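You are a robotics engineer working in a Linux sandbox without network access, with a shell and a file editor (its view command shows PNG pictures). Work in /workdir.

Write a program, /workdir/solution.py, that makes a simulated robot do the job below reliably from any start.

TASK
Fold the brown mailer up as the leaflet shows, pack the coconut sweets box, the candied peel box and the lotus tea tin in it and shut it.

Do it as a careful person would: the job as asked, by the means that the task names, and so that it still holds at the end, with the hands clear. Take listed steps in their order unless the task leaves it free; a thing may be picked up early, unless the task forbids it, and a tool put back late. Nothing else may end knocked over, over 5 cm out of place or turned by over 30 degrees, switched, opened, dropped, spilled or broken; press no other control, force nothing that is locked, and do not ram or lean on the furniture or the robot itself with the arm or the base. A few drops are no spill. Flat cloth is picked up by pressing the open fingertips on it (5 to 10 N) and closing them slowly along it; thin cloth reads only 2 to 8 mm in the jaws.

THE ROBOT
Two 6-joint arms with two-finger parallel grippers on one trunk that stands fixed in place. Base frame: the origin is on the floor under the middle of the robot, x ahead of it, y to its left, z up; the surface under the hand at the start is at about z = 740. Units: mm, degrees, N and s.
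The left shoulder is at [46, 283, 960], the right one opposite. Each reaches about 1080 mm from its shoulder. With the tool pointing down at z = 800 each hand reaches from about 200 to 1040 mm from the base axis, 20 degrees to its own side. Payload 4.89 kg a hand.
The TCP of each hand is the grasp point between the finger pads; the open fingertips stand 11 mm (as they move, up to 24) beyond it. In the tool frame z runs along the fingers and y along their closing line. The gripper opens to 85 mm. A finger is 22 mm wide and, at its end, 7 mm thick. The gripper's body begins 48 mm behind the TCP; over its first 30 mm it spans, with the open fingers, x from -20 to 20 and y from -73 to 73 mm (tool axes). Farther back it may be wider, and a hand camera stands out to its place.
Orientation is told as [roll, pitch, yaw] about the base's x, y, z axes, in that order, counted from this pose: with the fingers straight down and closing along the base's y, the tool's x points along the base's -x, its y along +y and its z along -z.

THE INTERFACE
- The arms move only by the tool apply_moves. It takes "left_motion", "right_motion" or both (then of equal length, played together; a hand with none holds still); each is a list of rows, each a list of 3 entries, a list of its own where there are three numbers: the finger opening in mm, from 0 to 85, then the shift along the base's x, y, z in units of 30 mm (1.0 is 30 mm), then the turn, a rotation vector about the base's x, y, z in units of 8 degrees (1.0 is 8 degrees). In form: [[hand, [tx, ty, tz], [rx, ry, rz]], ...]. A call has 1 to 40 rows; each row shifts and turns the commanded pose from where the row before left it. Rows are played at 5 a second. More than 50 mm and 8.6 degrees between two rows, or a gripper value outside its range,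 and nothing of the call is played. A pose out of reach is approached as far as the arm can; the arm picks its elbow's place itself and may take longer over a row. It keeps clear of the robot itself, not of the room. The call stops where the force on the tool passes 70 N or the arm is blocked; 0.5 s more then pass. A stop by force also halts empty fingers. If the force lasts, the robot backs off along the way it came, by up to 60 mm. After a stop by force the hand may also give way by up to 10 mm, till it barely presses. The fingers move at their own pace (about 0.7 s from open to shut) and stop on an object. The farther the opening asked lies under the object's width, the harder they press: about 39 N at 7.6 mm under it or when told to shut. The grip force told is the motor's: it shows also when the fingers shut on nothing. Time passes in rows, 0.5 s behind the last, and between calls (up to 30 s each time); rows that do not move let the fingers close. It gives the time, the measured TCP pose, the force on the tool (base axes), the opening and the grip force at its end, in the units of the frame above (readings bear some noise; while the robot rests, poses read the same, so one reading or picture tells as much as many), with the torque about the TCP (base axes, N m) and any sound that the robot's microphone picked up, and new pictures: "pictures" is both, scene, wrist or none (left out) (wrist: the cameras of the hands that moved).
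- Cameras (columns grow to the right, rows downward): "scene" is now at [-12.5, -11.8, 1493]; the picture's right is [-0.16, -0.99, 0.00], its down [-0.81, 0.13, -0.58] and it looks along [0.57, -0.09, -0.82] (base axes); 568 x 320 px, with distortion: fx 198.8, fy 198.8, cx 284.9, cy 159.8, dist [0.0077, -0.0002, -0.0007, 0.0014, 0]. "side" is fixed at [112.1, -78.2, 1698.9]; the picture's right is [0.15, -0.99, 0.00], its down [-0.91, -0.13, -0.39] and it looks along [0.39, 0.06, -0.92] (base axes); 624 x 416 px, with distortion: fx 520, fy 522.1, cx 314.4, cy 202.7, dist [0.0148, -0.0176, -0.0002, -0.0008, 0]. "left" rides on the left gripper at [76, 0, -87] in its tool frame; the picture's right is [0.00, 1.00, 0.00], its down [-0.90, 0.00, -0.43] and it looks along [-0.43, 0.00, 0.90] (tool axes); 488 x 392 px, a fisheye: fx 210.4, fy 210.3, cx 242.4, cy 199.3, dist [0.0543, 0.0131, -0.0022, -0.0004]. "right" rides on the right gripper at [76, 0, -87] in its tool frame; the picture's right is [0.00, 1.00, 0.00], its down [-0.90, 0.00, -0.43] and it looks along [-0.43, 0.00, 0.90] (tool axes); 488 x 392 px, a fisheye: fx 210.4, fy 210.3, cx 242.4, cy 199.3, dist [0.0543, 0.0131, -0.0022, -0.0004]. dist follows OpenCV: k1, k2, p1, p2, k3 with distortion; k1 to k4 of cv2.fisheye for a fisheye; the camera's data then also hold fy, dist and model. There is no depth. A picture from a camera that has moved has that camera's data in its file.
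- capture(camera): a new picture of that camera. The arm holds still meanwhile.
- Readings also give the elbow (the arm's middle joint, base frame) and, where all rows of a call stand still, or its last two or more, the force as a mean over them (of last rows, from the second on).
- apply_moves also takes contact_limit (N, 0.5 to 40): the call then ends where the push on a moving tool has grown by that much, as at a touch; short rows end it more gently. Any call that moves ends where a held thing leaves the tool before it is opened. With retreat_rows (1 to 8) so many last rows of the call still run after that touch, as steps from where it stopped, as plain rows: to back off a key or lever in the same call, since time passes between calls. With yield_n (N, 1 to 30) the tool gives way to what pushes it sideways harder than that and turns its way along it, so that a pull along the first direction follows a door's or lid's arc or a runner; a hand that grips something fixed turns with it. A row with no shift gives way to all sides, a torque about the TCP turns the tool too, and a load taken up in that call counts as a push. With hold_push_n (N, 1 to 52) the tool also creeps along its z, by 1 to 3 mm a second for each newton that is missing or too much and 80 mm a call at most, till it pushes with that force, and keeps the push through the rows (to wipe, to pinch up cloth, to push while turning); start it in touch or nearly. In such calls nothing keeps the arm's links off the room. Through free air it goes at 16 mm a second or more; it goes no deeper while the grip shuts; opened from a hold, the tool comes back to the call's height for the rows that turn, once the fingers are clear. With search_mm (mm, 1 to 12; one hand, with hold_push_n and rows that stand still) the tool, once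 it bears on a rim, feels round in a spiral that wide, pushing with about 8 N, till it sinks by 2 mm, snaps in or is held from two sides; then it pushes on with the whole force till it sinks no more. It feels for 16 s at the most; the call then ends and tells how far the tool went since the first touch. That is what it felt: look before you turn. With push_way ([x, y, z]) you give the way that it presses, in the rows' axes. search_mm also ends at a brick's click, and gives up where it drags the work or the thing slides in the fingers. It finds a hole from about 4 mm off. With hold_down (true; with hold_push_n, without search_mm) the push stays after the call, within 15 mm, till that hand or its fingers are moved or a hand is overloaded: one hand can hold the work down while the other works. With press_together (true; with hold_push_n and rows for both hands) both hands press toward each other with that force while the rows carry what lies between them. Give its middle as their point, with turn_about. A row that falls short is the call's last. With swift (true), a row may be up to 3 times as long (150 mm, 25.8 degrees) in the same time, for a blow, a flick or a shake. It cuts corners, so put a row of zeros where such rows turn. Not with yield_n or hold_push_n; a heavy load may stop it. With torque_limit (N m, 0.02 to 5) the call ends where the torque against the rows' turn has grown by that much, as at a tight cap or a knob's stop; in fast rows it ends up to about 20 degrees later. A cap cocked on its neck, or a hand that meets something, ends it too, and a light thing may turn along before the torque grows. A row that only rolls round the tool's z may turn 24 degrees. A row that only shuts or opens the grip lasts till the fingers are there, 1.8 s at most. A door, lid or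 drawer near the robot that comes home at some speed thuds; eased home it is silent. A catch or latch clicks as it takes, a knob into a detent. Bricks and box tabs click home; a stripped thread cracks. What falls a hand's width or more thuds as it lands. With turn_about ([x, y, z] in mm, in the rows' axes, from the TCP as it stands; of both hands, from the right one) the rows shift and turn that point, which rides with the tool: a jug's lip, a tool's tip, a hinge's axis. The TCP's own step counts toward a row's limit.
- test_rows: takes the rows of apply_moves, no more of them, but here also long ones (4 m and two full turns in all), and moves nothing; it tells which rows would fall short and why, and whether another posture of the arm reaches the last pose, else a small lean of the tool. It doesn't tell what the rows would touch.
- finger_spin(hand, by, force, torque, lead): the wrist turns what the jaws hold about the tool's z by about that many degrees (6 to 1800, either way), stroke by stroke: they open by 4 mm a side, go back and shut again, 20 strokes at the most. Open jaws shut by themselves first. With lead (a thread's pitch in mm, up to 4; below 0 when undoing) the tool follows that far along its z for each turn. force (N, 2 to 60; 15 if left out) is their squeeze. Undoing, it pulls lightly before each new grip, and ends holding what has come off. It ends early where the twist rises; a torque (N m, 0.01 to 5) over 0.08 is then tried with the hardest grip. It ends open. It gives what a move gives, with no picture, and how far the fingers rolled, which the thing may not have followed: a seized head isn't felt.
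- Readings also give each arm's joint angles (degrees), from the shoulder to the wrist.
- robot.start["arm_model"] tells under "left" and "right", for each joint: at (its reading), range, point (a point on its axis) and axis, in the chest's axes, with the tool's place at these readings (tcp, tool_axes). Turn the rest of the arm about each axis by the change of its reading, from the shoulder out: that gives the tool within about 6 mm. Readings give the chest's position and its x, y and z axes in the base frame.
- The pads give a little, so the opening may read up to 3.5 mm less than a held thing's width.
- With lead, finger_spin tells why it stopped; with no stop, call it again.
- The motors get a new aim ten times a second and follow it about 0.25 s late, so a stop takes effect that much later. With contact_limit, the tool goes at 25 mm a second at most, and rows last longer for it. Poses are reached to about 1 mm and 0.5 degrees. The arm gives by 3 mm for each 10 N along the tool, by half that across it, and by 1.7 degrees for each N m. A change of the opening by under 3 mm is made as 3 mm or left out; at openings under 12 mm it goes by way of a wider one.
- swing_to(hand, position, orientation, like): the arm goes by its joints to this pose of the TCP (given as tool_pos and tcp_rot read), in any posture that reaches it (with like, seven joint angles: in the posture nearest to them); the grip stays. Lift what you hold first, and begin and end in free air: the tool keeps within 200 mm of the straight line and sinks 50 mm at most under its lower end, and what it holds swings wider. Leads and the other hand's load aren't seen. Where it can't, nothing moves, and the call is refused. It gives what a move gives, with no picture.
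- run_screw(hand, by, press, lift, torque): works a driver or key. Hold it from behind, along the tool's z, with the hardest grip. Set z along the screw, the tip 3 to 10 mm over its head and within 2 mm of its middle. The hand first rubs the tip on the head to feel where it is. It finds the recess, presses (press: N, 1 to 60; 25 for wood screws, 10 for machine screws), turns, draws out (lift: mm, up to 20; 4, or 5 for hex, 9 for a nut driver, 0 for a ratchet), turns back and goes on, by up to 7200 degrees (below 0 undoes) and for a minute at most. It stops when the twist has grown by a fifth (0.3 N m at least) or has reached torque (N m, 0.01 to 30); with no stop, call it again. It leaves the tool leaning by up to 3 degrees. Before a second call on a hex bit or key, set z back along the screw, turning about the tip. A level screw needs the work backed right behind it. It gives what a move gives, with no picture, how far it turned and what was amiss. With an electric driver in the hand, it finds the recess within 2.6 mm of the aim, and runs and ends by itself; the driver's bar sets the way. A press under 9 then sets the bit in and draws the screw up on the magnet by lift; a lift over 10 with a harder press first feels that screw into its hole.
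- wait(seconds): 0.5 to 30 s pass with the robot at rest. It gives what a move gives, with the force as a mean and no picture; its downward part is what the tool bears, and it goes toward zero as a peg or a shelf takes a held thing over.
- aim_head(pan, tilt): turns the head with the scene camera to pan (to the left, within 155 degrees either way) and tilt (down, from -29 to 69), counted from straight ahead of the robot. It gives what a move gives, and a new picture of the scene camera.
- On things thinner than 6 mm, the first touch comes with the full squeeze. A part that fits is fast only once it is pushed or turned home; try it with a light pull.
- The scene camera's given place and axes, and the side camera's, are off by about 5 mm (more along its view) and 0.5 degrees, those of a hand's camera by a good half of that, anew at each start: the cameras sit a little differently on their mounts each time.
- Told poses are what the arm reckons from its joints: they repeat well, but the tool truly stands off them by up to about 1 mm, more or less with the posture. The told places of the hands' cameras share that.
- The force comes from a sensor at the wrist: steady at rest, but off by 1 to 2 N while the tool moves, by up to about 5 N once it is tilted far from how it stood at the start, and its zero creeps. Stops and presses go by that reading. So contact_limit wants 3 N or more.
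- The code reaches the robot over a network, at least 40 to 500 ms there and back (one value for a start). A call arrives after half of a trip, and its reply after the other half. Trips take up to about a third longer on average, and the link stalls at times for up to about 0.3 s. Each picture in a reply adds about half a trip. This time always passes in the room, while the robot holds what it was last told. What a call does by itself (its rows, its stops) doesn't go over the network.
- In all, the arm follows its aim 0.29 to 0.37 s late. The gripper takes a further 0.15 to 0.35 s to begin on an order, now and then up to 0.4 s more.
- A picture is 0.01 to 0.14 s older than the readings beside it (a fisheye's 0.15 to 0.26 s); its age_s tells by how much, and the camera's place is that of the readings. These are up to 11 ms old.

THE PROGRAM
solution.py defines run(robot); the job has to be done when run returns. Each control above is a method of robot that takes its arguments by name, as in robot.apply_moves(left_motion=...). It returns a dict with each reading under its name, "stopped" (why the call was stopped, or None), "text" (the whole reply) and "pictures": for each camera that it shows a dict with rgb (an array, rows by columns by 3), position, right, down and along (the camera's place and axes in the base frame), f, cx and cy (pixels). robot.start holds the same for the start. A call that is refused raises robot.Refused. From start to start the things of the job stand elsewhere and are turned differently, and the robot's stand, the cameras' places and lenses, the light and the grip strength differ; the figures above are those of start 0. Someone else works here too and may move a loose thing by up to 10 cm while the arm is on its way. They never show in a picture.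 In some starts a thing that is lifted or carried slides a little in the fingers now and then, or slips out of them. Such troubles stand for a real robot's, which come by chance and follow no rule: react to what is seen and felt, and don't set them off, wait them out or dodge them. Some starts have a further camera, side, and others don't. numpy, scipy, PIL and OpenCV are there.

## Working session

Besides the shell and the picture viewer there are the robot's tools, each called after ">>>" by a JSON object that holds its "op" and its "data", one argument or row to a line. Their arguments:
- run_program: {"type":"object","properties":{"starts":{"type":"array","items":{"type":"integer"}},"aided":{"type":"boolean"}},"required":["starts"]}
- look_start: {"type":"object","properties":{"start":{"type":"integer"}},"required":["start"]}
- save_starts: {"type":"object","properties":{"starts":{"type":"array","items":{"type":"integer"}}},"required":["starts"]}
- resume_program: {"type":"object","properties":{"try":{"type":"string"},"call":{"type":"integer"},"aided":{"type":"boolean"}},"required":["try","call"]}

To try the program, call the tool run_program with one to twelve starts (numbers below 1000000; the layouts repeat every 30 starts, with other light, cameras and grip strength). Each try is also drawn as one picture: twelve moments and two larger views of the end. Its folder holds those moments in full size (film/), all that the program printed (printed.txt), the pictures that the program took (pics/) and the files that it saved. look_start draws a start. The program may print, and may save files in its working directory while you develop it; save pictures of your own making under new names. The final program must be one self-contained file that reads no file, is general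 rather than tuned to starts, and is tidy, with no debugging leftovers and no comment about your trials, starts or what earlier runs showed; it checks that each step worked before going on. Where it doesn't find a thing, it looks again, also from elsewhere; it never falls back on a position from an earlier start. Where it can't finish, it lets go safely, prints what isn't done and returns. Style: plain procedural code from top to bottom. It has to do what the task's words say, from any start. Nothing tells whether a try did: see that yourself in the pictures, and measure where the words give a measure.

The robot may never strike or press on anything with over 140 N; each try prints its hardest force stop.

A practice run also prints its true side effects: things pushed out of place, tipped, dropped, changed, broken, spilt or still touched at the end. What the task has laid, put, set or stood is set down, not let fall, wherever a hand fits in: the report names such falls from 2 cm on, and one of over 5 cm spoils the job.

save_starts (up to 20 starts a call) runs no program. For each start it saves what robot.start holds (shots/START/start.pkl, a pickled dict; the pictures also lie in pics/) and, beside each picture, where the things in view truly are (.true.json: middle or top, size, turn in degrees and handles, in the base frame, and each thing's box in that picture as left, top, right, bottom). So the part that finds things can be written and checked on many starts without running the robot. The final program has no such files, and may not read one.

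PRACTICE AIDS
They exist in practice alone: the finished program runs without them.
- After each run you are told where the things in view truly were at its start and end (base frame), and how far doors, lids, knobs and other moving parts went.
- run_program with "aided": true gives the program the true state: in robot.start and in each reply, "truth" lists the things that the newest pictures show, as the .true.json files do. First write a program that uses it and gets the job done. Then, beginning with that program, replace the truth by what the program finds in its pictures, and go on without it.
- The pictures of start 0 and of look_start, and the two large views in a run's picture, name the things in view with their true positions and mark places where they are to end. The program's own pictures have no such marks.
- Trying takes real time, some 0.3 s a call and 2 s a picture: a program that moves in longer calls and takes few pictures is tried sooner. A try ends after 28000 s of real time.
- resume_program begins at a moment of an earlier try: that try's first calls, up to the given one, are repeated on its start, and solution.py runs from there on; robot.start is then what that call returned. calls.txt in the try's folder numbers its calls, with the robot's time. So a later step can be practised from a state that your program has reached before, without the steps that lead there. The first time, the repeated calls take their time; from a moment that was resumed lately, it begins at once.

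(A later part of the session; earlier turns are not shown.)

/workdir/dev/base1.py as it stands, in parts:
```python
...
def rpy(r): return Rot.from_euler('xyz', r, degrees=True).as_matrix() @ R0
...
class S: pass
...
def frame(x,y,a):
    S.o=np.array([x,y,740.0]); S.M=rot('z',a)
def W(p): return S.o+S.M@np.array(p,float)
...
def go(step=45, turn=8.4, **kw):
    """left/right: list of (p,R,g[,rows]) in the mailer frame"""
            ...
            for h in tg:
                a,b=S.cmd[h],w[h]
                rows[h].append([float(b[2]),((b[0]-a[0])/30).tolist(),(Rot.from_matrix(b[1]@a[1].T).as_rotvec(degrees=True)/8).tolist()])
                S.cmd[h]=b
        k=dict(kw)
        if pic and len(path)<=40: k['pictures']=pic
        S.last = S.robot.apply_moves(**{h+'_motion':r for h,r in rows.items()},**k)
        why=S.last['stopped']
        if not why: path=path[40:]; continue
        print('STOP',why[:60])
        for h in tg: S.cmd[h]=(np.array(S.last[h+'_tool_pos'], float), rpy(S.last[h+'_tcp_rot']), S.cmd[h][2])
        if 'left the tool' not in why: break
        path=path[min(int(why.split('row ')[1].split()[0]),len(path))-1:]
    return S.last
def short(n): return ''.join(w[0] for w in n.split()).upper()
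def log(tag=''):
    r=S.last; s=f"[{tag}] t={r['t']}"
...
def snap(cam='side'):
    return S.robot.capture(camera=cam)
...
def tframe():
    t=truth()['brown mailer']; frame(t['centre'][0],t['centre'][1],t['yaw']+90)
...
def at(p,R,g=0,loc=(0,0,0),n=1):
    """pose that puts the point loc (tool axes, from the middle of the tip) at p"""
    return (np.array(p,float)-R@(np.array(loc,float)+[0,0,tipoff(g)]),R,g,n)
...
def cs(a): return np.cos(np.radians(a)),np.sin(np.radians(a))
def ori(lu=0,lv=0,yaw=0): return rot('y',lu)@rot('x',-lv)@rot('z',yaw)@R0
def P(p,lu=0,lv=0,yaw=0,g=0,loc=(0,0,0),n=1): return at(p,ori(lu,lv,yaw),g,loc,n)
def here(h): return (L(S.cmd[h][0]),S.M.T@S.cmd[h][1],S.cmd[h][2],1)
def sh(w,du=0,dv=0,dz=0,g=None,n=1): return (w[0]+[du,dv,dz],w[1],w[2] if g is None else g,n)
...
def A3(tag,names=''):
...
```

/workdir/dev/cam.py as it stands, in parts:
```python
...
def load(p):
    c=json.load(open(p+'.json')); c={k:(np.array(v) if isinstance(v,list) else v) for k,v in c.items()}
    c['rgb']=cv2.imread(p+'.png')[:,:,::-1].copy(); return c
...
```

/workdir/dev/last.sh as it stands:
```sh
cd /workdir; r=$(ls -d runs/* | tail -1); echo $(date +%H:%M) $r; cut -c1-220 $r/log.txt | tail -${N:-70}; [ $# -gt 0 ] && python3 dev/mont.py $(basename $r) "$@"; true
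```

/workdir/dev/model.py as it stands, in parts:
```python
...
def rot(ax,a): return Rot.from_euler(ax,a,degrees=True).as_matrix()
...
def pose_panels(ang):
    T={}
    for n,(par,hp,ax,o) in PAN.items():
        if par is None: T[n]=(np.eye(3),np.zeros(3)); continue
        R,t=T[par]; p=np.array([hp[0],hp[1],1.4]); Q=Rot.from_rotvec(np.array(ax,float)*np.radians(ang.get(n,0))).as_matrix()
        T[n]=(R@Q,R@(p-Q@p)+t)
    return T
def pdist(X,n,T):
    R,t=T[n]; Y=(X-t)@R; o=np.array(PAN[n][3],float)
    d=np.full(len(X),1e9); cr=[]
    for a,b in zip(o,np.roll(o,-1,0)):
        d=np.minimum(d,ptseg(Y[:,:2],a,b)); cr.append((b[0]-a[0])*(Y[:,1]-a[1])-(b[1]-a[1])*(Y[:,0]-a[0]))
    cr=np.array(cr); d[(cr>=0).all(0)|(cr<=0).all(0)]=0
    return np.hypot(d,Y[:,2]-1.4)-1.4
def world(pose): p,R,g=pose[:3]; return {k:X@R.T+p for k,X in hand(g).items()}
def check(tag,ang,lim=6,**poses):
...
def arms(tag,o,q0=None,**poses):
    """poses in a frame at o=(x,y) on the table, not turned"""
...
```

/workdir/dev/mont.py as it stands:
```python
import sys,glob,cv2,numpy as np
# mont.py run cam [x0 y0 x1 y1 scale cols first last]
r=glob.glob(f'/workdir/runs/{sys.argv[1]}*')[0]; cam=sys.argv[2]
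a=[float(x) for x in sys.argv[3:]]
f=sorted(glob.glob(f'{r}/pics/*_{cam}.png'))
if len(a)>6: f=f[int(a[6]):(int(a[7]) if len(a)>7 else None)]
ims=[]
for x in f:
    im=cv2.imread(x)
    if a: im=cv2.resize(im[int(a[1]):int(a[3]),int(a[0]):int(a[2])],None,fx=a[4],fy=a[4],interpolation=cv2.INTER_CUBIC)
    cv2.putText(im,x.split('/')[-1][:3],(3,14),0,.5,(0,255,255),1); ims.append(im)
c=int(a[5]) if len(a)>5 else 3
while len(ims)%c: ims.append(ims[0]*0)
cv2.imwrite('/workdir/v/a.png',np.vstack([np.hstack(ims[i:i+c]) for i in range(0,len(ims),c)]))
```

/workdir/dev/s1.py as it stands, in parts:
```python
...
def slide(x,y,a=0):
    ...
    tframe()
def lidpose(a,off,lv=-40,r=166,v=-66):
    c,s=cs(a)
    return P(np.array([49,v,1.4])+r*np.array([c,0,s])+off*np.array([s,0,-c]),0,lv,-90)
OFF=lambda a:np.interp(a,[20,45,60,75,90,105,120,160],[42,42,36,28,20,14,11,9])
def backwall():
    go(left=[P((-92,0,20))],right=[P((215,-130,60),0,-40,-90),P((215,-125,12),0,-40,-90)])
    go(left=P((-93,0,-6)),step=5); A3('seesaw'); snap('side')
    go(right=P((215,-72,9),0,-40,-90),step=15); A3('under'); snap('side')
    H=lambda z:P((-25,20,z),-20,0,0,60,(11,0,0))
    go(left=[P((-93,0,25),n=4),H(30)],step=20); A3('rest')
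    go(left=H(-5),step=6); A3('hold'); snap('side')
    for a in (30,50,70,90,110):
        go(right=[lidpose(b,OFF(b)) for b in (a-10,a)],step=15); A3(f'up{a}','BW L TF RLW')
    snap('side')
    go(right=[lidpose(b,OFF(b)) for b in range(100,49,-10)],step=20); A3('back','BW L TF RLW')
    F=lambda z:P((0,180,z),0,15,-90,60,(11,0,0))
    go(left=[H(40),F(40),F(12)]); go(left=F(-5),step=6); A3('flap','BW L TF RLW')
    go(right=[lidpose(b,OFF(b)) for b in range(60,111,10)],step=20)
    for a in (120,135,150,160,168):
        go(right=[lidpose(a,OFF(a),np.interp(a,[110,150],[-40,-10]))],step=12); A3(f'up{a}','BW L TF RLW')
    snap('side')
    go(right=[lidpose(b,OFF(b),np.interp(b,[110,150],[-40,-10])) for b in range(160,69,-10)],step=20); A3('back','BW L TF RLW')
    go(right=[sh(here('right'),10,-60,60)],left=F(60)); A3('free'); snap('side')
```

```bash
cd /workdir; sh dev/last.sh side 130 60 560 400 1 3 1
```

```text
11:50 runs/017_start0
[slid] t=12 lF[0,0,-1] rF[0,1,0]  M[9,-3,2] a0 tilt0
[slid] t=17 lF[0,-1,0] rF[0,0,0]  M[3,0,2] a0 tilt0
[slid] t=21 lF[0,0,0] rF[0,0,0]  M[0,-1,2] a0 tilt0
[seesaw] t=27 lF[0,0,4] rF[-2,0,0] BW=0 FW=-2 LBE=0 LFE=0 LOW=-0 LWT=0 RBE=0 RFE=0 RLW=0 ROW=0 RWT=0 M[-13,0,41] a0 tilt34
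[under] t=28 lF[0,0,4] rF[-2,0,0] BW=0 FW=-2 L=-0 LFE=0 LOW=-0 LWT=0 RFE=0 RLW=0 ROW=0 RWT=0 TF=-0 M[-13,0,41] a0 tilt33
[rest] t=31 lF[1,0,0] rF[-1,0,0] BW=0 FW=-1 L=0 LBE=0 LFE=1 LOW=-0 LWT=0 RFE=0 RLW=3 ROW=-0 TF=-0 M[-5,1,27] a0 tilt19
[hold] t=33 lF[0,1,18] rF[-1,-2,-1] BW=7 FW=1 L=5 LBE=0 LFE=1 LOW=1 LWT=0 RFE=0 RLW=3 ROW=0 TF=1 M[-4,0,1] a0 tilt0
[up30] t=34 lF[2,2,17] rF[-2,0,-2] BW=16 L=11 TF=1 RLW=3 M[-3,1,1] a1 tilt0
[up50] t=36 lF[2,2,18] rF[0,-2,-2] BW=36 L=11 TF=2 RLW=3 M[-2,1,1] a2 tilt0
[up70] t=38 lF[2,2,18] rF[0,-1,0] BW=59 L=10 TF=2 RLW=3 M[-2,2,1] a2 tilt0
[up90] t=40 lF[2,2,17] rF[0,-1,0] BW=82 L=8 TF=2 RLW=3 M[-2,2,1] a2 tilt0
[up110] t=42 lF[2,2,18] rF[0,0,0] BW=104 L=7 TF=2 RLW=3 M[-2,1,1] a2 tilt0
[back] t=45 lF[2,2,18] rF[-2,0,0] BW=48 L=1 TF=2 RLW=3 M[-2,1,1] a2 tilt0
STOP stopped in row 3 (left hand): the held thing left the tool; 
[flap] t=51 lF[-2,-1,20] rF[-2,0,0] BW=48 L=1 TF=2 RLW=3 M[-3,2,2] a2 tilt0
[up120] t=55 lF[-2,-1,19] rF[0,-1,0] L=7 TF=2 RLW=3 M[-3,2,7] a2 tilt3
[up135] t=57 lF[-2,0,20] rF[-1,0,1] L=6 TF=2 RLW=3 M[-3,2,2] a2 tilt0
[up150] t=58 lF[-2,-1,20] rF[1,0,2] L=15 TF=2 RLW=3 M[-3,2,2] a2 tilt0
[up160] t=60 lF[-2,-1,20] rF[1,0,2] L=26 TF=2 RLW=3 M[-3,2,2] a2 tilt0
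[up168] t=61 lF[-2,-1,20] rF[0,1,3] L=36 TF=2 RLW=3 M[-3,2,2] a2 tilt0
[back] t=66 lF[-2,-1,19] rF[-2,0,1] BW=79 L=16 TF=2 RLW=3 M[-3,2,1] a2 tilt0
STOP stopped in row 2 (left hand): the held thing left the tool; 
[free] t=68 lF[0,0,0] rF[-2,0,0] BW=79 FW=1 L=16 LBE=-1 LFE=1 LIW=0 LLW=-0 LOW=-0 LWT=-0 RLW=3 TF=2 M[-3,2,2] a2 tilt0
```

View /workdir/v/a.png

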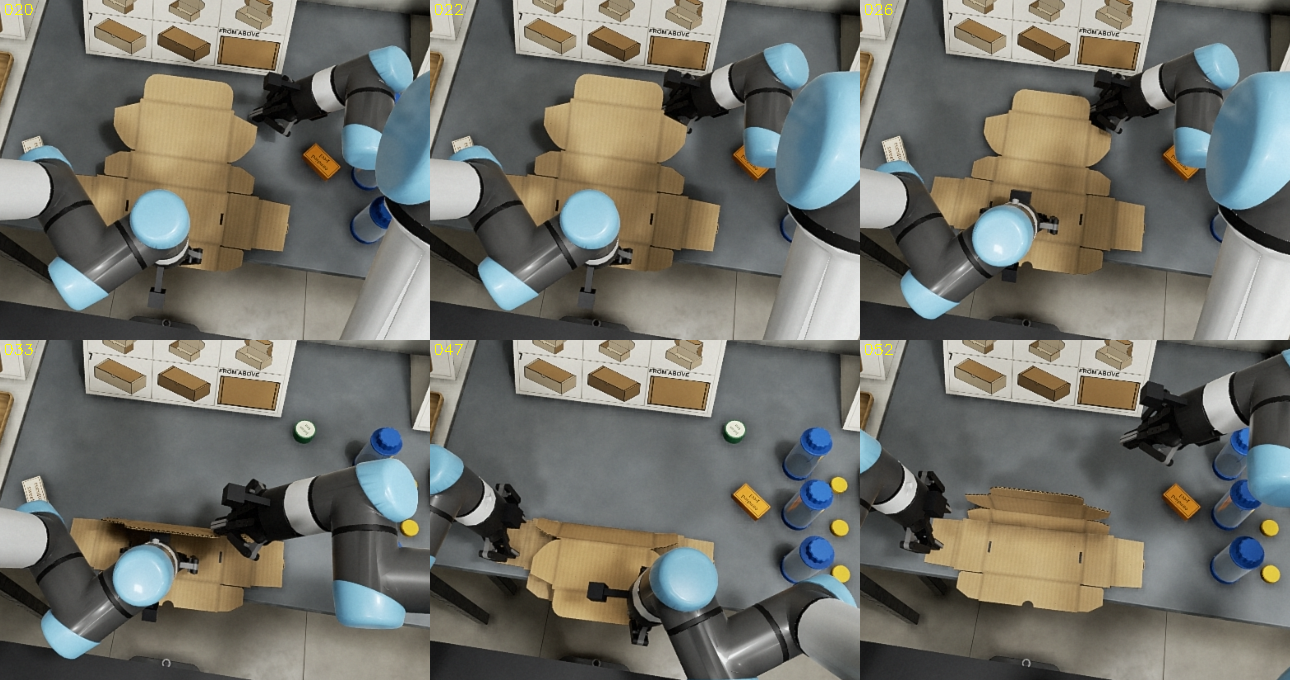

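```bash
cd /workdir
python3 - <<'E'
s=open('dev/s1.py').read()
s=s[:s.index('def backwall')]+'''def backwall():
    go(left=[P((-105,25,20))],right=[P((210,-130,60),0,-40,-90),P((210,-125,20),0,-40,-90)])
    go(left=P((-105,25,-5)),step=5); A3('seesaw','x')
    go(right=P((210,-72,18),0,-40,-90),step=15); A3('under','x')
    H=lambda z:P((-25,20,z),-20,0,0,60,(11,0,0))
    go(left=[P((-105,25,10),n=4),P((-105,25,60)),H(60),H(30)],step=25); A3('rest','RLW TF')
    go(left=H(-5),step=6); A3('hold','BW L RLW')
    go(right=[lidpose(b,OFF(b)) for b in list(range(30,111,10))+list(range(100,49,-10))],step=20); A3('back','BW L TF RLW')
    F=lambda z:P((0,180,z),0,15,-90,60,(11,0,0))
    go(left=[H(40),F(40),F(12)]); go(left=F(-5),step=6); A3('flap','BW L TF RLW')
    lv=lambda a:np.interp(a,[110,150],[-40,-15])
    go(right=[lidpose(b,OFF(b),lv(b)) for b in (60,70,80,90,100,110,120,130,140,148)],step=16); A3('top','BW L TF RLW')
    go(right=[lidpose(b,OFF(b),lv(b)) for b in range(140,69,-10)],step=20); A3('back','BW L TF RLW')
    go(right=[sh(here('right'),10,-90,20)],left=F(60)); A3('free')
def frontwall(s):
    a,b=('left','right')[::s]
    H=lambda z:P((10,52*s,z),-17,0,0,50,(11,0,0))
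    def B(t,lu=None):
        c,sn=cs(t); d=np.array([-c,0,sn]); n=np.array([-sn,0,-c]); hinge=np.array([-49,-60*s,1.4])
        R=ori(np.interp(t,[0,60,140],[-22,-25,-35]),0,175*s)
        p=hinge+53.3*d+1.4*n+np.interp(t,[0,65],[20,12])*R[:,2] if t<65 else hinge+41*d+1.4*n
        return at(p,R,0,(11,0,0))
    go(**{a:[P((-30,180*s,200),0,0,0,50),P((-30,180*s,200),0,0,0,50),H(60),H(12)],b:[P((-30,-180*s,150),0,0,-60*s if s>0 else 100*s),P((-60,-180*s,100),0,0,90*s),P((-110,-100*s,50),-15,0,175*s),sh(B(0),-15,0,40)]})
    go(**{a:H(-8),b:sh(B(0),-10,0,-6)},step=10); A3('hold','FW')
    go(**{b:B(-10)},step=5); A3('under','FW'); snap('side'); snap(b)
    for t in (10,30,60,90,120,140):
        go(**{b:[B(x) for x in (t-20,t-10,t) if x>-10]},step=6); A3(f'up{t}','FW')
    go(**{b:[B(x) for x in range(130,69,-10)]},step=10); A3('back','FW')
    go(**{b:sh(here(b),-20,0,60),a:H(70)},step=20); A3('free'); snap('side')
'''
open('dev/s1.py','w').write(s)
E
cat dev/base1.py dev/s1.py > solution.py; cat >> solution.py <<'E'
def main(robot):
    slide(372,-20)
    backwall()
    tframe(); frontwall(-1)
E
```

```text
(no output)
```

>>> {"op": "run_program", "data": {
  "starts": [0],
  "aided": true
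}}

```text
start 0: the program ran to its end; ended at 78 s after 37 calls; force stops 0; side effects: none; picture: runs/018_start0/film.png
truly, at the start (base frame, mm): brown mailer middle [441.0, -40.0, 741.0], turned -87.0 degrees; coconut sweets box middle [439.0, 266.0, 751.0], turned -151.0 degrees; brown mailer inside top [445.0, -40.0, 743.0], turned -87.0 degrees; candied peel box middle [508.0, -287.0, 750.0], turned 49.0 degrees; lotus tea tin middle [658.0, -246.0, 752.0], turned 50.0 degrees; filter housing middle [601.0, -378.0, 807.0], turned -90.0 degrees; filter housing middle [496.0, -378.0, 807.0], turned -90.0 degrees; filter housing middle [391.0, -378.0, 807.0], turned -90.0 degrees; yellow end piece middle [571.0, -458.0, 747.0], turned -90.0 degrees; yellow end piece middle [481.0, -458.0, 747.0], turned -90.0 degrees; brown mailer left lid wing middle [585.0, 68.0, 741.0], turned to 0.0 degrees (shut 90.0, open 0.0); brown mailer left back ear middle [509.0, 74.0, 741.0], turned to 0.0 degrees (shut 90.0, open 0.0); yellow end piece middle [391.0, -458.0, 747.0], turned -90.0 degrees; leaflet middle [785.0, 15.0, 873.0], turned -90.0 degrees; brown mailer left inner wall middle [432.0, 139.0, 741.0], turned to -0.0 degrees (shut 90.0, open 0.0); brown mailer right inner wall middle [449.0, -219.0, 741.0], turned to 0.0 degrees (shut 90.0, open 0.0)
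truly, at the end (base frame, mm): brown mailer middle [370.0, -15.0, 742.0], turned -88.0 degrees; coconut sweets box middle [439.0, 266.0, 751.0], turned -151.0 degrees; brown mailer inside top [374.0, -14.0, 743.0], turned -88.0 degrees; candied peel box middle [508.0, -287.0, 750.0], turned 49.0 degrees; lotus tea tin middle [658.0, -246.0, 752.0], turned 50.0 degrees; brown mailer right outer wall middle [375.0, -134.0, 742.0], turned to 0.1 degrees (shut 90.0, open 0.0); brown mailer left front ear middle [293.0, 93.0, 752.0], turned to 0.1 degrees (shut 90.0, open 0.0); brown mailer back wall middle [445.0, -11.0, 741.0], turned to 0.0 degrees (shut 90.0, open 0.0); brown mailer front wall middle [297.0, -18.0, 753.0], turned to 25.7 degrees (shut 90.0, open 0.0); brown mailer right back ear middle [448.0, -122.0, 742.0], turned to 0.1 degrees (shut 90.0, open 0.0); brown mailer right front ear middle [303.0, -128.0, 753.0], turned to 0.2 degrees (shut 90.0, open 0.0); brown mailer right wall top middle [376.0, -164.0, 742.0], turned to 0.5 degrees (shut 90.0, open 0.0); brown mailer right inner wall middle [377.0, -193.0, 742.0], turned to -0.0 degrees (shut 90.0, open 0.0); brown mailer left outer wall middle [365.0, 105.0, 742.0], turned to 0.0 degrees (shut 90.0, open 0.0); brown mailer right lid wing middle [524.0, -109.0, 742.0], turned to 0.0 degrees (shut 90.0, open 0.0); brown mailer lid middle [519.0, -8.0, 742.0], turned to 0.2 degrees (shut 90.0, open 0.0)
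truly, parts that move: brown mailer left lid wing turns from 90 (shut) to 0 (open) degrees: 0 at the start, 0 to 0 on the way, 0 at the end; brown mailer left back ear turns from 90 (shut) to 0 (open) degrees: 0 at the start, 0 to 0.1 on the way, 0.1 at the end; brown mailer left inner wall turns from 90 (shut) to 0 (open) degrees: -0 at the start, -0 to 0.3 on the way, 0.2 at the end; brown mailer right inner wall turns from 90 (shut) to 0 (open) degrees: 0 at the start, 0 to 0 on the way, -0 at the end; brown mailer right outer wall turns from 90 (shut) to 0 (open) degrees: -0 at the start, -0.1 to 0.1 on the way, 0.1 at the end; brown mailer left outer wall turns from 90 (shut) to 0 (open) degrees: -0 at the start, -0.2 to -0 on the way, 0 at the end; brown mailer right wall top turns from 90 (shut) to 0 (open) degrees: -0 at the start, -0 to 0.5 on the way, 0.5 at the end; brown mailer left wall top turns from 90 (shut) to 0 (open) degrees: -0 at the start, -0.3 to 0.5 on the way, -0.3 at the end
```

```bash
cd /workdir; sh dev/last.sh side 130 60 560 400 1 3 1
```

```text
11:54 runs/018_start0
[slid] t=12 lF[1,-1,0] rF[0,0,0]  M[10,-3,2] a0 tilt0
[slid] t=17 lF[0,0,-1] rF[0,0,0]  M[2,0,2] a0 tilt0
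[seesaw] t=22 lF[0,0,3] rF[-1,0,0]  M[-3,0,22] a0 tilt15
[under] t=23 lF[-2,0,2] rF[1,-2,0]  M[-8,5,20] a2 tilt15
[rest] t=26 lF[1,0,0] rF[-1,0,0] RLW=0 TF=-0 M[-5,5,2] a3 tilt0
[hold] t=28 lF[0,3,15] rF[-1,0,0] BW=0 L=0 RLW=0 M[-5,5,1] a3 tilt0
[back] t=35 lF[0,2,15] rF[-1,0,0] BW=0 L=0 TF=-0 RLW=0 M[-5,5,1] a3 tilt0
STOP stopped in row 3 (left hand): the held thing left the tool; 
[flap] t=41 lF[-2,-1,19] rF[-2,0,0] BW=0 L=0 TF=-0 RLW=0 M[-5,5,2] a3 tilt0
[top] t=47 lF[-1,0,19] rF[0,0,0] BW=0 M[-5,5,2] a3 tilt0
[back] t=51 lF[-1,0,19] rF[-2,0,0] BW=0 L=0 RLW=0 M[-5,5,2] a3 tilt0
STOP stopped in row 3 (left hand): the held thing left the tool; 
[free] t=53 lF[0,0,0] rF[-2,0,0] BW=0 FW=0 LBE=0 LFE=0 LIW=0 LLW=0 LOW=0 LWT=-0 RBE=0 RLW=0 M[-5,5,2] a3 tilt0
[hold] t=61 lF[2,0,0] rF[-3,-1,25] FW=0 M[0,0,1] a3 tilt0 | left hand out of reach,approached as far as the arm can: row 5 (row 5: the arm would meet the robot's body; short by 9.0 mm and 0.0 degrees)
[under] t=62 lF[-2,0,-1] rF[-3,-1,25] FW=0 M[0,0,1] a3 tilt0
[up10] t=64 lF[-1,1,-4] rF[-3,-1,25] FW=13 M[0,0,1] a3 tilt0
[up30] t=66 lF[-2,0,-1] rF[-3,-1,26] FW=32 M[1,0,1] a2 tilt0
[up60] t=68 lF[1,1,-1] rF[-2,-1,26] FW=26 M[1,1,1] a2 tilt0
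[up90] t=70 lF[1,1,-1] rF[-3,-1,26] FW=26 M[1,1,1] a2 tilt0
[up120] t=72 lF[1,1,0] rF[-3,-1,26] FW=26 M[1,1,1] a2 tilt0
[up140] t=73 lF[1,1,0] rF[-2,0,26] FW=26 M[1,1,1] a2 tilt0
[back] t=75 lF[2,1,-1] rF[-3,0,25] FW=26 M[1,1,1] a2 tilt0
STOP stopped in row 4 (right hand): the held thing left the tool;
[free] t=78 lF[1,0,-1] rF[0,1,0] BW=0 FW=26 L=0 LFE=0 LOW=0 RBE=0 RFE=0 RIW=-0 RLW=0 ROW=0 RWT=0 M[1,0,2] a2 tilt0
```

View /workdir/v/a.png

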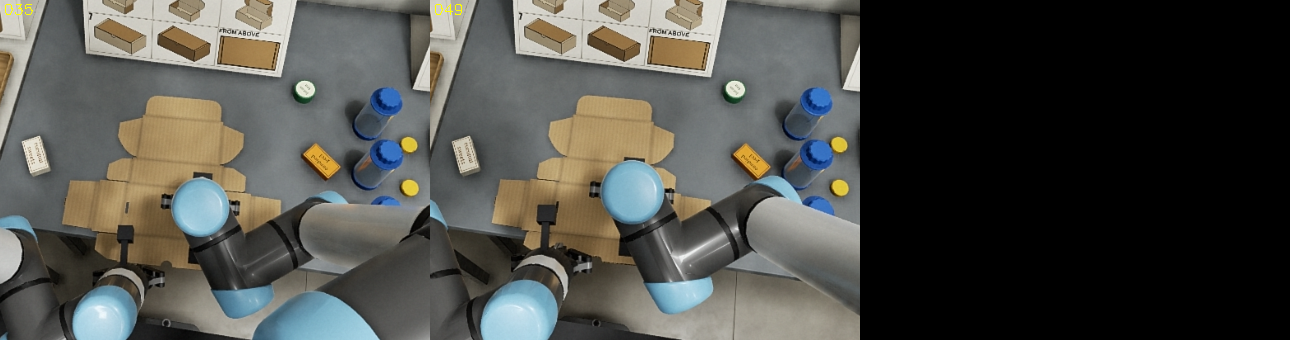

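```bash
cd /workdir/dev; python3 - <<'E'
import json,glob
for f in glob.glob('../shots/0/pics/*side.true.json'):
    for x in json.load(open(f)):
        if x['name']=='leaflet': print(x)
E
cat > t4.py <<'E'
from model import *
def cs(a): return np.cos(np.radians(a)),np.sin(np.radians(a))
T0=pose_panels({})
def clear(X,tau,names):
    Q=rot('y',-tau); o=np.array([-75,0,0.]); Y=(X-o)@Q+o
    return {k:pdist(Y,k,T0).min() for k in names}
for az,lean,tip in ((0,40,(210,-70)),(0,50,(215,-68)),(25,45,(218,-68)),(25,50,(218,-66)),(40,45,(222,-62)),(40,50,(222,-62)),(60,45,(226,-55)),(90,45,(226,-30))):
    R=rot('z',az)@ori(0,-lean,-90)
    B=at((tip[0],tip[1],11*np.sin(np.radians(lean))+3),R,0); Wd=world(B); X=np.vstack(list(Wd.values()))
    for tau in np.arange(30,0,-.5):
        c=clear(X,tau,('TF','L','RLW'))
        if min(c.values())<1: break
    k=min(c,key=c.get); part=min(Wd,key=lambda p:clear(Wd[p],tau,(k,))[k])
    print(az,lean,'rests at',tau,k,part,{a:round(b) for a,b in c.items()},'maxu',[(round(X[X[:,2]<z][:,0].max()),z) for z in(60,120,180,260)])
E
python3 t4.py
```

```text
0 40 rests at 28.5 TF cam {'TF': 1, 'L': 30, 'RLW': 23} maxu [(264, 60), (275, 120), (275, 180), (275, 260)]
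0 50 rests at 20.0 RLW link- {'TF': 40, 'L': 34, 'RLW': 1} maxu [(280, 60), (280, 120), (280, 180), (280, 260)]
25 45 rests at 7.0 TF pad+ {'TF': 0, 'L': 8, 'RLW': 15} maxu [(303, 60), (309, 120), (332, 180), (350, 260)]
25 50 rests at 7.0 TF pad+ {'TF': 0, 'L': 9, 'RLW': 15} maxu [(311, 60), (318, 120), (348, 180), (357, 260)]
40 45 rests at 9.5 TF spring+ {'TF': 1, 'L': 20, 'RLW': 26} maxu [(319, 60), (338, 120), (376, 180), (401, 260)]
40 50 rests at 7.5 TF fol+ {'TF': 1, 'L': 19, 'RLW': 25} maxu [(330, 60), (354, 120), (400, 180), (412, 260)]
60 45 rests at 10.0 TF spring- {'TF': 1, 'L': 33, 'RLW': 39} maxu [(345, 60), (373, 120), (425, 180), (450, 260)]
90 45 rests at 8.0 TF fol+ {'TF': 1, 'L': 31, 'RLW': 56} maxu [(354, 60), (390, 120), (450, 180), (477, 260)]Traceback (most recent call last):
  File "<stdin>", line 4, in <module>
TypeError: string indices must be integers, not 'str'
```

```bash
cd /workdir/dev; python3 - <<'E'
import json,glob
for f in glob.glob('../shots/0/pics/*side.true.json'):
    t=json.load(open(f))
    for x in t['things']:
        if x['name']=='leaflet': print(x)
E
cat > t4.py <<'E'
from model import *
def cs(a): return np.cos(np.radians(a)),np.sin(np.radians(a))
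for az,lean,r,v in ((20,45,169,-68),):
  for a in (8,15,20,30,45,60,75,90,105,120,135,148):
    c,s=cs(a); d=np.array([c,0,s]); n=np.array([s,0,-c])
    T=pose_panels({'BW':a})
    R=rot('z',np.interp(a,[60,110],[az,0]))@ori(0,-np.interp(a,[100,150],[lean,15]),-90)
    for off in np.arange(50,-20,-1.):
        p=np.array([49,v,1.4])+r*d+off*n
        if p[2]<5: continue
        B=at(p,R,0); X=np.vstack(list(world(B).values()))
        if min(pdist(X,k,T).min() for k in('TF','L','RLW'))<0.3: break
    check(f'BW{a} off {off} z {p[2]:.0f} maxu {[(round(X[X[:,2]<z][:,0].max()),z) for z in(120,260) if X[:,2].min()<z]}',{'BW':a},right=B)
    if a in(8,45,105,148):
      for o in((375,-100),(525,100)): arms(f'   {o}',o,right=B)
E
python3 t4.py
```

```text
{'name': 'leaflet', 'centre': [785.0, 15.0, 873.0], 'size': [420.0, 193.0, 265.0], 'yaw': -90.0, 'tilt': 0, 'foot_top_z': [740.0, 1005.0], 'box': [209, -12, 442, 138]}
BW8 off 20.0 z 5 maxu [(307, 120), (334, 260)] r.pad+/TF=-1 r.pad-/TF=-1 r.fol+/TF=-1 r.fol-/TF=-1
   (375, -100) r[-6, 39, 105, 121, 50, 56] w2z=149
   (525, 100) r[11, 60, 65, 116, 46, 77] w2z=149
BW15 off 25.0 z 21 maxu [(306, 120), (333, 260)] r.pad+/TF=0 r.pad-/TF=-0 r.fol-/TF=1
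BW20 off 24.0 z 37 maxu [(303, 120), (331, 260)] r.pad+/TF=1 r.pad-/TF=-0 r.fol-/TF=1
BW30 off 23.0 z 66 maxu [(294, 120), (316, 260)] r.pad+/TF=3 r.pad-/TF=0 r.fol+/TF=5 r.fol-/TF=1
BW45 off 22.0 z 105 maxu [(216, 120), (280, 260)] r.pad-/TF=3 r.fol-/TF=-0
   (375, -100) r[-6, 25, 109, 110, 51, 55]
   (525, 100) r[11, 48, 72, 111, 46, 77]
BW60 off 21.0 z 137 maxu [(239, 260)] r.pad-/TF=5 r.fol-/TF=-0
BW75 off 20.0 z 159 maxu [(194, 260)] r.fol-/TF=0
BW90 off 16.0 z 170 maxu [(140, 260)] r.fol-/TF=-0
BW105 off 13.0 z 168 maxu [(86, 260)] r.pad-/TF=3 r.fol-/TF=-0
   (375, -100) r[-10, -10, 141, 119, 49, 74]
   (525, 100) r[15, 22, 111, 145, 49, 108]
BW120 off 11.0 z 153 maxu [(39, 260)] r.pad-/TF=0 r.fol-/TF=-0
BW135 off 9.0 z 127 maxu [(1, 260)] r.pad+/TF=5 r.pad-/TF=-1 r.fol-/TF=2
BW148 off 7.0 z 97 maxu [(-69, 120), (-25, 260)] r.pad+/TF=3 r.pad-/TF=-1
   (375, -100) r[10, -17, 152, 139, 74, 101]
   (525, 100) r[31, 20, 116, 144, 76, 122]
```

```bash
cd /workdir; ls runs/018_start0/pics | grep png | tr '\n' ' '; tail -14 runs/018_start0/calls.txt | cut -c1-150; python3 - <<'E'
import cv2,glob,numpy as np,json
f=sorted(glob.glob('runs/018_start0/pics/*_left.png'))[-1]
print(json.load(open(f[:-3]+'json')))
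cv2.imwrite('v/a.png',cv2.resize(cv2.imread(f)[100:350,120:370],None,fx=3,fy=3,interpolation=cv2.INTER_CUBIC))
E
```

```text
000_left.png 000_right.png 000_scene.png 000_side.png 035_side.png 036_left.png 049_side.png 24 60.7 s apply_moves
25 62.1 s apply_moves
26 62.2 s capture
27 62.3 s capture
28 63.9 s apply_moves
29 65.6 s apply_moves
30 67.6 s apply_moves
31 69.5 s apply_moves
32 71.5 s apply_moves
33 73.2 s apply_moves
34 75.4 s apply_moves
35 76.7 s apply_moves
36 77.6 s apply_moves
37 77.7 s capture
{'position': [288.3, 46.9, 851.3], 'right': [0.13, -0.991, 0.0321], 'down': [-0.9899, -0.1279, 0.06], 'along': [-0.0554, -0.0396, -0.9977], 'f': 210.4, 'cx': 242.4, 'cy': 199.3, 'fy': 210.3, 'dist': [0.0543, 0.0131, -0.0022, -0.0004], 'model': 'fisheye', 'age_s': 0.191}
```

View /workdir/v/a.png

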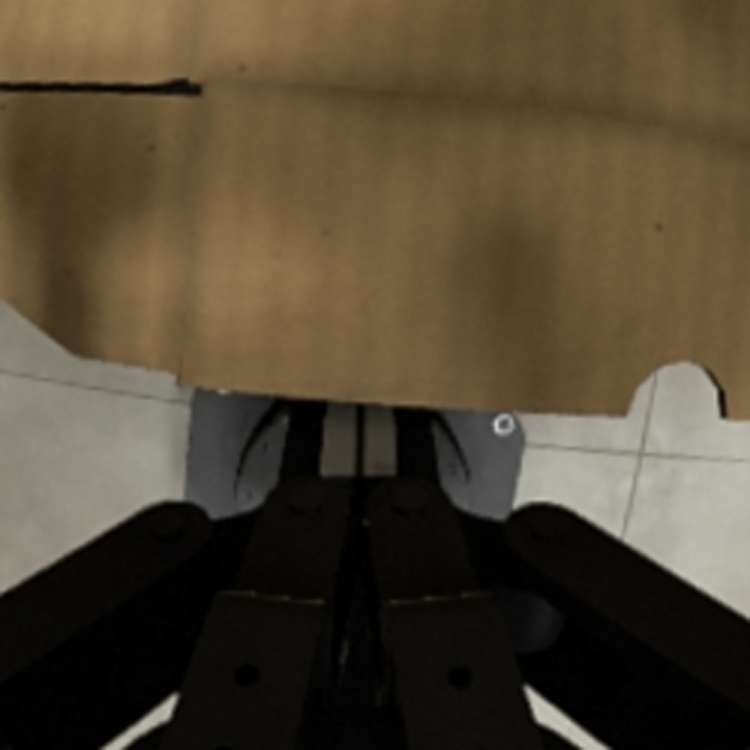

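```bash
cd /workdir; python3 - <<'E'
s=open('dev/base1.py').read()
s=s.replace("""        if not why: path=path[40:]; continue
""","""        if not why:
            for h in tg:
                if h+' hand out of reach' in S.last['text']:
                    print('SHORT',[l for l in S.last['text'].split('\\n') if 'out of reach' in l])
                    S.cmd[h]=(np.array(S.last[h+'_tool_pos'], float), rpy(S.last[h+'_tcp_rot']), S.cmd[h][2])
            path=path[40:]; continue
""")
open('dev/base1.py','w').write(s)
s=open('dev/s1.py').read()
a=s.index('def lidpose'); b=s.index('def frontwall')
s=s[:a]+'''def lidpose(a):
    c,s=cs(a); off=np.interp(a,[8,15,75,105,148],[20,24,20,13,7])
    R=rot('z',np.interp(a,[60,110],[22,0]))@ori(0,-np.interp(a,[100,150],[45,15]),-90)
    p=np.array([49,-67,1.4])+169*np.array([c,0,s])+off*np.array([s,0,-c]); p[2]=max(p[2],12)
    return at(p,R,0)
def backwall(edge):
    SS=lambda d:P((edge,25,3+d),-18,0,-90,14)
    go(left=[sh(SS(40),g=14),SS(15)],right=[sh(lidpose(8),20,-60,40),sh(lidpose(8),20,-50,0)])
    go(left=SS(-2),step=4); A3('seesaw','x')
    go(right=lidpose(8),step=20); A3('under','x')
    H=lambda z:P((-25,20,z),-20,0,0,60,(11,0,0))
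    go(left=[SS(12)[:3]+(5,),SS(40),H(45),H(25)],step=25); A3('rest','RLW TF')
    go(left=H(-5),step=6); A3('hold','BW L RLW')
    go(right=[lidpose(b) for b in list(range(20,111,10))+list(range(100,49,-10))],step=20); A3('back','BW L TF RLW')
    F=lambda z:P((0,180,z),0,15,-90,60,(11,0,0))
    go(left=[H(40),F(40),F(12)]); go(left=F(-5),step=6); A3('flap','BW L TF RLW')
    go(right=[lidpose(b) for b in (60,70,80,90,100,110,120,130,140,148)],step=16); A3('top','BW L TF RLW')
    go(right=[lidpose(b) for b in range(140,69,-10)],step=20); A3('back','BW L TF RLW')
    go(right=[sh(here('right'),10,-90,20)],left=F(60)); A3('free')
'''+s[b:]
s=s.replace("[-22,-25,-35]","[-18,-25,-35]").replace("np.interp(t,[0,65],[20,12])","np.interp(t,[0,65],[16,13])").replace("b:sh(B(0),-10,0,-6)","b:sh(B(0),-7,0,-2)").replace("""    go(**{b:B(-10)},step=5); A3('under','FW'); snap('side'); snap(b)\n""","")
open('dev/s1.py','w').write(s)
E
cat dev/base1.py dev/s1.py > solution.py; cat >> solution.py <<'E'
def probe():
    frame(0,0,0)
    for lean in (14,18,22,26):
      for x in (250,260,270,280):
        ws=[P((300,50,100),0,0,-90),P((300,50,100),-lean,0,-175),P((x,50,30),-lean,0,-175),P((x,50,-22),-lean,0,-175)]
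        rows=[]; a=S.cmd['left']
        for w in ws:
            b=(W(w[0]),w[1],0); rows.append([0,((b[0]-a[0])/30).tolist(),(Rot.from_matrix(b[1]@a[1].T).as_rotvec(degrees=True)/8).tolist()]); a=b
        print(lean,x,S.robot.test_rows(left_motion=rows)['text'][:130].replace('\n',' '))
def main(robot):
    probe()
    slide(375,-20)
    backwall(300-S.o[0])
    tframe(); frontwall(-1)
E
```

```text
(no output)
```

>>> {"op": "run_program", "data": {
  "starts": [0],
  "aided": true
}}

```text
start 0: the program ran to its end; ended at 78 s after 50 calls; force stops 0; side effects: none; picture: runs/019_start0/film.png
truly, at the start (base frame, mm): brown mailer middle [441.0, -40.0, 741.0], turned -87.0 degrees; coconut sweets box middle [439.0, 266.0, 751.0], turned -151.0 degrees; brown mailer inside top [445.0, -40.0, 743.0], turned -87.0 degrees; candied peel box middle [508.0, -287.0, 750.0], turned 49.0 degrees; lotus tea tin middle [658.0, -246.0, 752.0], turned 50.0 degrees; filter housing middle [601.0, -378.0, 807.0], turned -90.0 degrees; filter housing middle [496.0, -378.0, 807.0], turned -90.0 degrees; filter housing middle [391.0, -378.0, 807.0], turned -90.0 degrees; yellow end piece middle [571.0, -458.0, 747.0], turned -90.0 degrees; yellow end piece middle [481.0, -458.0, 747.0], turned -90.0 degrees; brown mailer left lid wing middle [585.0, 68.0, 741.0], turned to 0.0 degrees (shut 90.0, open 0.0); brown mailer left back ear middle [509.0, 74.0, 741.0], turned to 0.0 degrees (shut 90.0, open 0.0); yellow end piece middle [391.0, -458.0, 747.0], turned -90.0 degrees; leaflet middle [785.0, 15.0, 873.0], turned -90.0 degrees; brown mailer left inner wall middle [432.0, 139.0, 741.0], turned to -0.0 degrees (shut 90.0, open 0.0); brown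 mailer right inner wall middle [449.0, -219.0, 741.0], turned to 0.0 degrees (shut 90.0, open 0.0)
truly, at the end (base frame, mm): brown mailer middle [375.0, -13.0, 742.0], turned -87.0 degrees; coconut sweets box middle [439.0, 266.0, 751.0], turned -151.0 degrees; brown mailer inside top [379.0, -13.0, 743.0], turned -87.0 degrees; candied peel box middle [508.0, -287.0, 750.0], turned 49.0 degrees; lotus tea tin middle [658.0, -246.0, 752.0], turned 50.0 degrees; brown mailer front wall middle [317.0, -16.0, 766.0], turned to 68.6 degrees (shut 90.0, open 0.0); brown mailer right outer wall middle [381.0, -133.0, 742.0], turned to 0.1 degrees (shut 90.0, open 0.0); brown mailer right front ear middle [322.0, -127.0, 765.0], turned to -1.2 degrees (shut 90.0, open 0.0); brown mailer left front ear middle [311.0, 95.0, 765.0], turned to -1.2 degrees (shut 90.0, open 0.0); brown mailer back wall middle [451.0, -9.0, 741.0], turned to 0.0 degrees (shut 90.0, open 0.0); brown mailer right back ear middle [455.0, -120.0, 742.0], turned to 0.1 degrees (shut 90.0, open 0.0); brown mailer right wall top middle [383.0, -163.0, 742.0], turned to 0.5 degrees (shut 90.0, open 0.0); brown mailer right inner wall middle [384.0, -192.0, 742.0], turned to -0.0 degrees (shut 90.0, open 0.0); brown mailer left outer wall middle [369.0, 107.0, 742.0], turned to 0.0 degrees (shut 90.0, open 0.0); brown mailer right lid wing middle [530.0, -107.0, 742.0], turned to 0.0 degrees (shut 90.0, open 0.0); brown mailer lid middle [525.0, -6.0, 742.0], turned to 0.1 degrees (shut 90.0, open 0.0)
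truly, parts that move: brown mailer left lid wing turns from 90 (shut) to 0 (open) degrees: 0 at the start, 0 to 0.1 on the way, 0.1 at the end; brown mailer left back ear turns from 90 (shut) to 0 (open) degrees: 0 at the start, 0 to 0 on the way, 0 at the end; brown mailer left inner wall turns from 90 (shut) to 0 (open) degrees: -0 at the start, -0 to 0.3 on the way, 0.3 at the end; brown mailer right inner wall turns from 90 (shut) to 0 (open) degrees: 0 at the start, 0 to 0 on the way, -0 at the end; brown mailer right outer wall turns from 90 (shut) to 0 (open) degrees: -0 at the start, -0 to 0.1 on the way, 0.1 at the end; brown mailer left outer wall turns from 90 (shut) to 0 (open) degrees: -0 at the start, -0 to 0.1 on the way, 0 at the end; brown mailer right wall top turns from 90 (shut) to 0 (open) degrees: -0 at the start, -0 to 0.5 on the way, 0.5 at the end; brown mailer left wall top turns from 90 (shut) to 0 (open) degrees: -0 at the start, -0.3 to 0.5 on the way, -0.3 at the end
```

```bash
cd /workdir; sh dev/last.sh side 130 60 560 400 1 3 1
```

```text
12:00 runs/019_start0
14 250 every row is in reach
14 260 every row is in reach
14 270 every row is in reach
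14 280 every row is in reach
18 250 every row is in reach
18 260 every row is in reach
18 270 every row is in reach
18 280 every row is in reach
22 250 left hand would fall short: row 4 (row 4: the arm would meet the robot's body; short by 4.0 mm and 0.0 degrees; no clear posture r
22 260 every row is in reach
22 270 every row is in reach
22 280 every row is in reach
26 250 left hand would fall short: row 4 (row 4: the arm would meet the robot's body; short by 11.0 mm and 0.0 degrees; no clear posture 
26 260 left hand would fall short: row 4 (row 4: the arm would meet the robot's body; short by 6.0 mm and 0.0 degrees; no clear posture r
26 270 every row is in reach
26 280 every row is in reach
[slid] t=12 lF[0,0,0] rF[-1,0,0]  M[9,-4,2] a1 tilt0
[slid] t=18 lF[0,-1,0] rF[0,0,0]  M[1,0,2] a0 tilt0
[seesaw] t=23 lF[-1,2,5] rF[-1,0,0]  M[-3,0,21] a0 tilt14
[under] t=24 lF[0,1,5] rF[-1,0,0]  M[-3,0,20] a0 tilt14
[rest] t=29 lF[1,0,0] rF[-1,0,0] RLW=0 TF=0 M[-2,6,7] a3 tilt4
[hold] t=30 lF[0,2,18] rF[-1,0,0] BW=0 L=0 RLW=0 M[-2,6,1] a3 tilt0
[back] t=38 lF[0,2,18] rF[-2,0,0] BW=0 RLW=0 M[-2,6,1] a3 tilt0
STOP stopped in row 3 (left hand): the held thing left the tool; 
[flap] t=43 lF[-2,-1,20] rF[-1,0,0] BW=0 L=0 TF=-0 RLW=0 M[-2,6,2] a3 tilt0
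[top] t=49 lF[-2,-1,19] rF[-1,0,0] BW=0 M[-2,6,2] a3 tilt0
[back] t=53 lF[-2,-1,19] rF[-2,0,1] BW=0 L=0 RLW=0 M[-2,6,2] a3 tilt0
STOP stopped in row 3 (left hand): the held thing left the tool; 
[free] t=55 lF[0,0,-1] rF[-2,0,0] BW=0 FW=0 LBE=0 LFE=0 LIW=0 LLW=0 LOW=-0 LWT=-0 RBE=0 RLW=0 M[-2,6,2] a3 tilt0
[hold] t=63 lF[1,0,0] rF[-3,-2,26] FW=0 M[0,0,1] a3 tilt0
[up10] t=64 lF[-1,0,-1] rF[-3,-1,26] FW=8 M[0,0,1] a3 tilt0
[up30] t=66 lF[-3,2,-4] rF[-2,-1,26] FW=26 M[1,1,1] a3 tilt0
[up60] t=68 lF[-2,2,-3] rF[-1,-1,26] FW=58 M[1,1,1] a3 tilt0
[up90] t=70 lF[-4,1,-1] rF[-1,-1,26] FW=86 M[1,1,1] a3 tilt0
[up120] t=72 lF[-3,1,-1] rF[-1,-1,26] FW=116 M[1,1,1] a3 tilt0
[up140] t=74 lF[-2,1,3] rF[-1,-1,26] FW=135 M[2,1,1] a3 tilt0
[back] t=76 lF[2,0,0] rF[-1,-1,26] FW=69 M[2,1,1] a3 tilt0
STOP stopped in row 4 (right hand): the held thing left the tool;
[free] t=78 lF[2,0,-1] rF[0,1,0] BW=0 FW=69 L=0 LFE=-1 LOW=0 RBE=0 RFE=-1 RIW=-0 RLW=0 ROW=0 RWT=0 M[1,1,2] a3 tilt0
```

```bash
cd /workdir; python3 - <<'E'
s=open('dev/s1.py').read()
a=s.index('def backwall'); b=s.index('def frontwall')
s=s[:a]+'''def backwall(edge):
    SS=lambda z,lean,n=1:P((-93.5,25,z),lean,0,-90,85,(0,42.5,0),n)
    H=lambda z,n=1:P((-8,25,z),4,0,-90,85,(0,-42.5,0),n)
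    print(SS(0,0)[0],H(0)[0])
    go(left=[SS(40,-20),SS(12,-20)],right=[sh(lidpose(8),20,-60,40),sh(lidpose(8),20,-50,0)])
    lever=edge+93.5
    go(left=SS(2.8-lever*.29,-21),step=4); A3('seesaw','FW')
    go(right=lidpose(8),step=20); A3('under','FW')
    go(left=[SS(2.8-lever*.15,-9,4),H(-6,5)]); A3('hold','FW BW L RLW')
    go(right=[lidpose(b) for b in list(range(20,91,10))],step=20); A3('top','BW L TF RLW')
    go(right=[lidpose(b) for b in list(range(80,39,-10))],step=20); A3('back','BW L TF RLW')
    F=lambda z:P((0,168,z),0,15,-90,60,(11,0,0))
    go(left=[H(30),F(30),F(12)]); go(left=F(-5),step=6); A3('flap','BW L TF RLW')
    for top in (60,75,90,120):
        go(right=[lidpose(b) for b in (top-10,top)],step=16); A3(f'up{top}','BW L TF RLW')
    go(right=[lidpose(b) for b in (130,140,148)],step=16); A3('top','BW L TF RLW')
    S.last=S.robot.wait(seconds=5); A3('top','BW L TF RLW')
    go(right=[lidpose(b) for b in range(140,69,-10)],step=20); A3('back','BW L TF RLW')
    go(right=[sh(here('right'),10,-90,20)],left=F(60)); A3('free')
'''+s[b:]
s=s.replace("np.array([49,-67,1.4])","np.array([49,-63,1.4])").replace("[20,24,20,13,7]","[24,28,22,14,7]")
a=s.index("    for t in (10,30,60,90,120,140):")
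s=s[:a]+'''    go(**{b:[B(x) for x in range(0,61,10)]},step=6)
    for top,w in ((140,0),(140,10),(146,0),(152,0),(152,10)):
        go(**{b:[B(x) for x in list(range(70,top,10))+[top]]},step=8); A3(f'top{top}','FW LFE RFE')
        if w: S.last=S.robot.wait(seconds=w); A3('wait','FW LFE RFE')
        go(**{b:[B(x) for x in range(130,59,-10)]},step=10); A3('back','FW')
    go(**{b:sh(here(b),-20,0,60),a:H(70)},step=20); A3('free'); snap('side')
'''
open('dev/s1.py','w').write(s)
E
cat dev/base1.py dev/s1.py > solution.py; cat >> solution.py <<'E'
def main(robot):
    slide(367,-20)
    backwall(300-S.o[0])
    tframe(); frontwall(-1)
E
python3 -c "
exec(open('solution.py').read()); print(ori(0,0,-90).round(1))"
```

```text
[[-0.  1.  0.]
 [ 1.  0.  0.]
 [ 0.  0. -1.]]
```

```bash
cd /workdir; sed -i 's/-90,85,(0,42.5,0),n)/-90,85,(0,-42.5,0) ,n)/; s/4,0,-90,85,(0,-42.5,0),n)/4,0,-90,85,(0,42.5,0),n)/' dev/s1.py; grep -n "42.5" dev/s1.py
cat dev/base1.py dev/s1.py > solution.py; cat >> solution.py <<'E'
def main(robot):
    slide(367,-20)
    backwall(300-S.o[0])
    tframe(); frontwall(-1)
E
```

```text
17:    SS=lambda z,lean,n=1:P((-93.5,25,z),lean,0,-90,85,(0,-42.5,0) ,n)
18:    H=lambda z,n=1:P((-8,25,z),4,0,-90,85,(0,42.5,0),n)
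```

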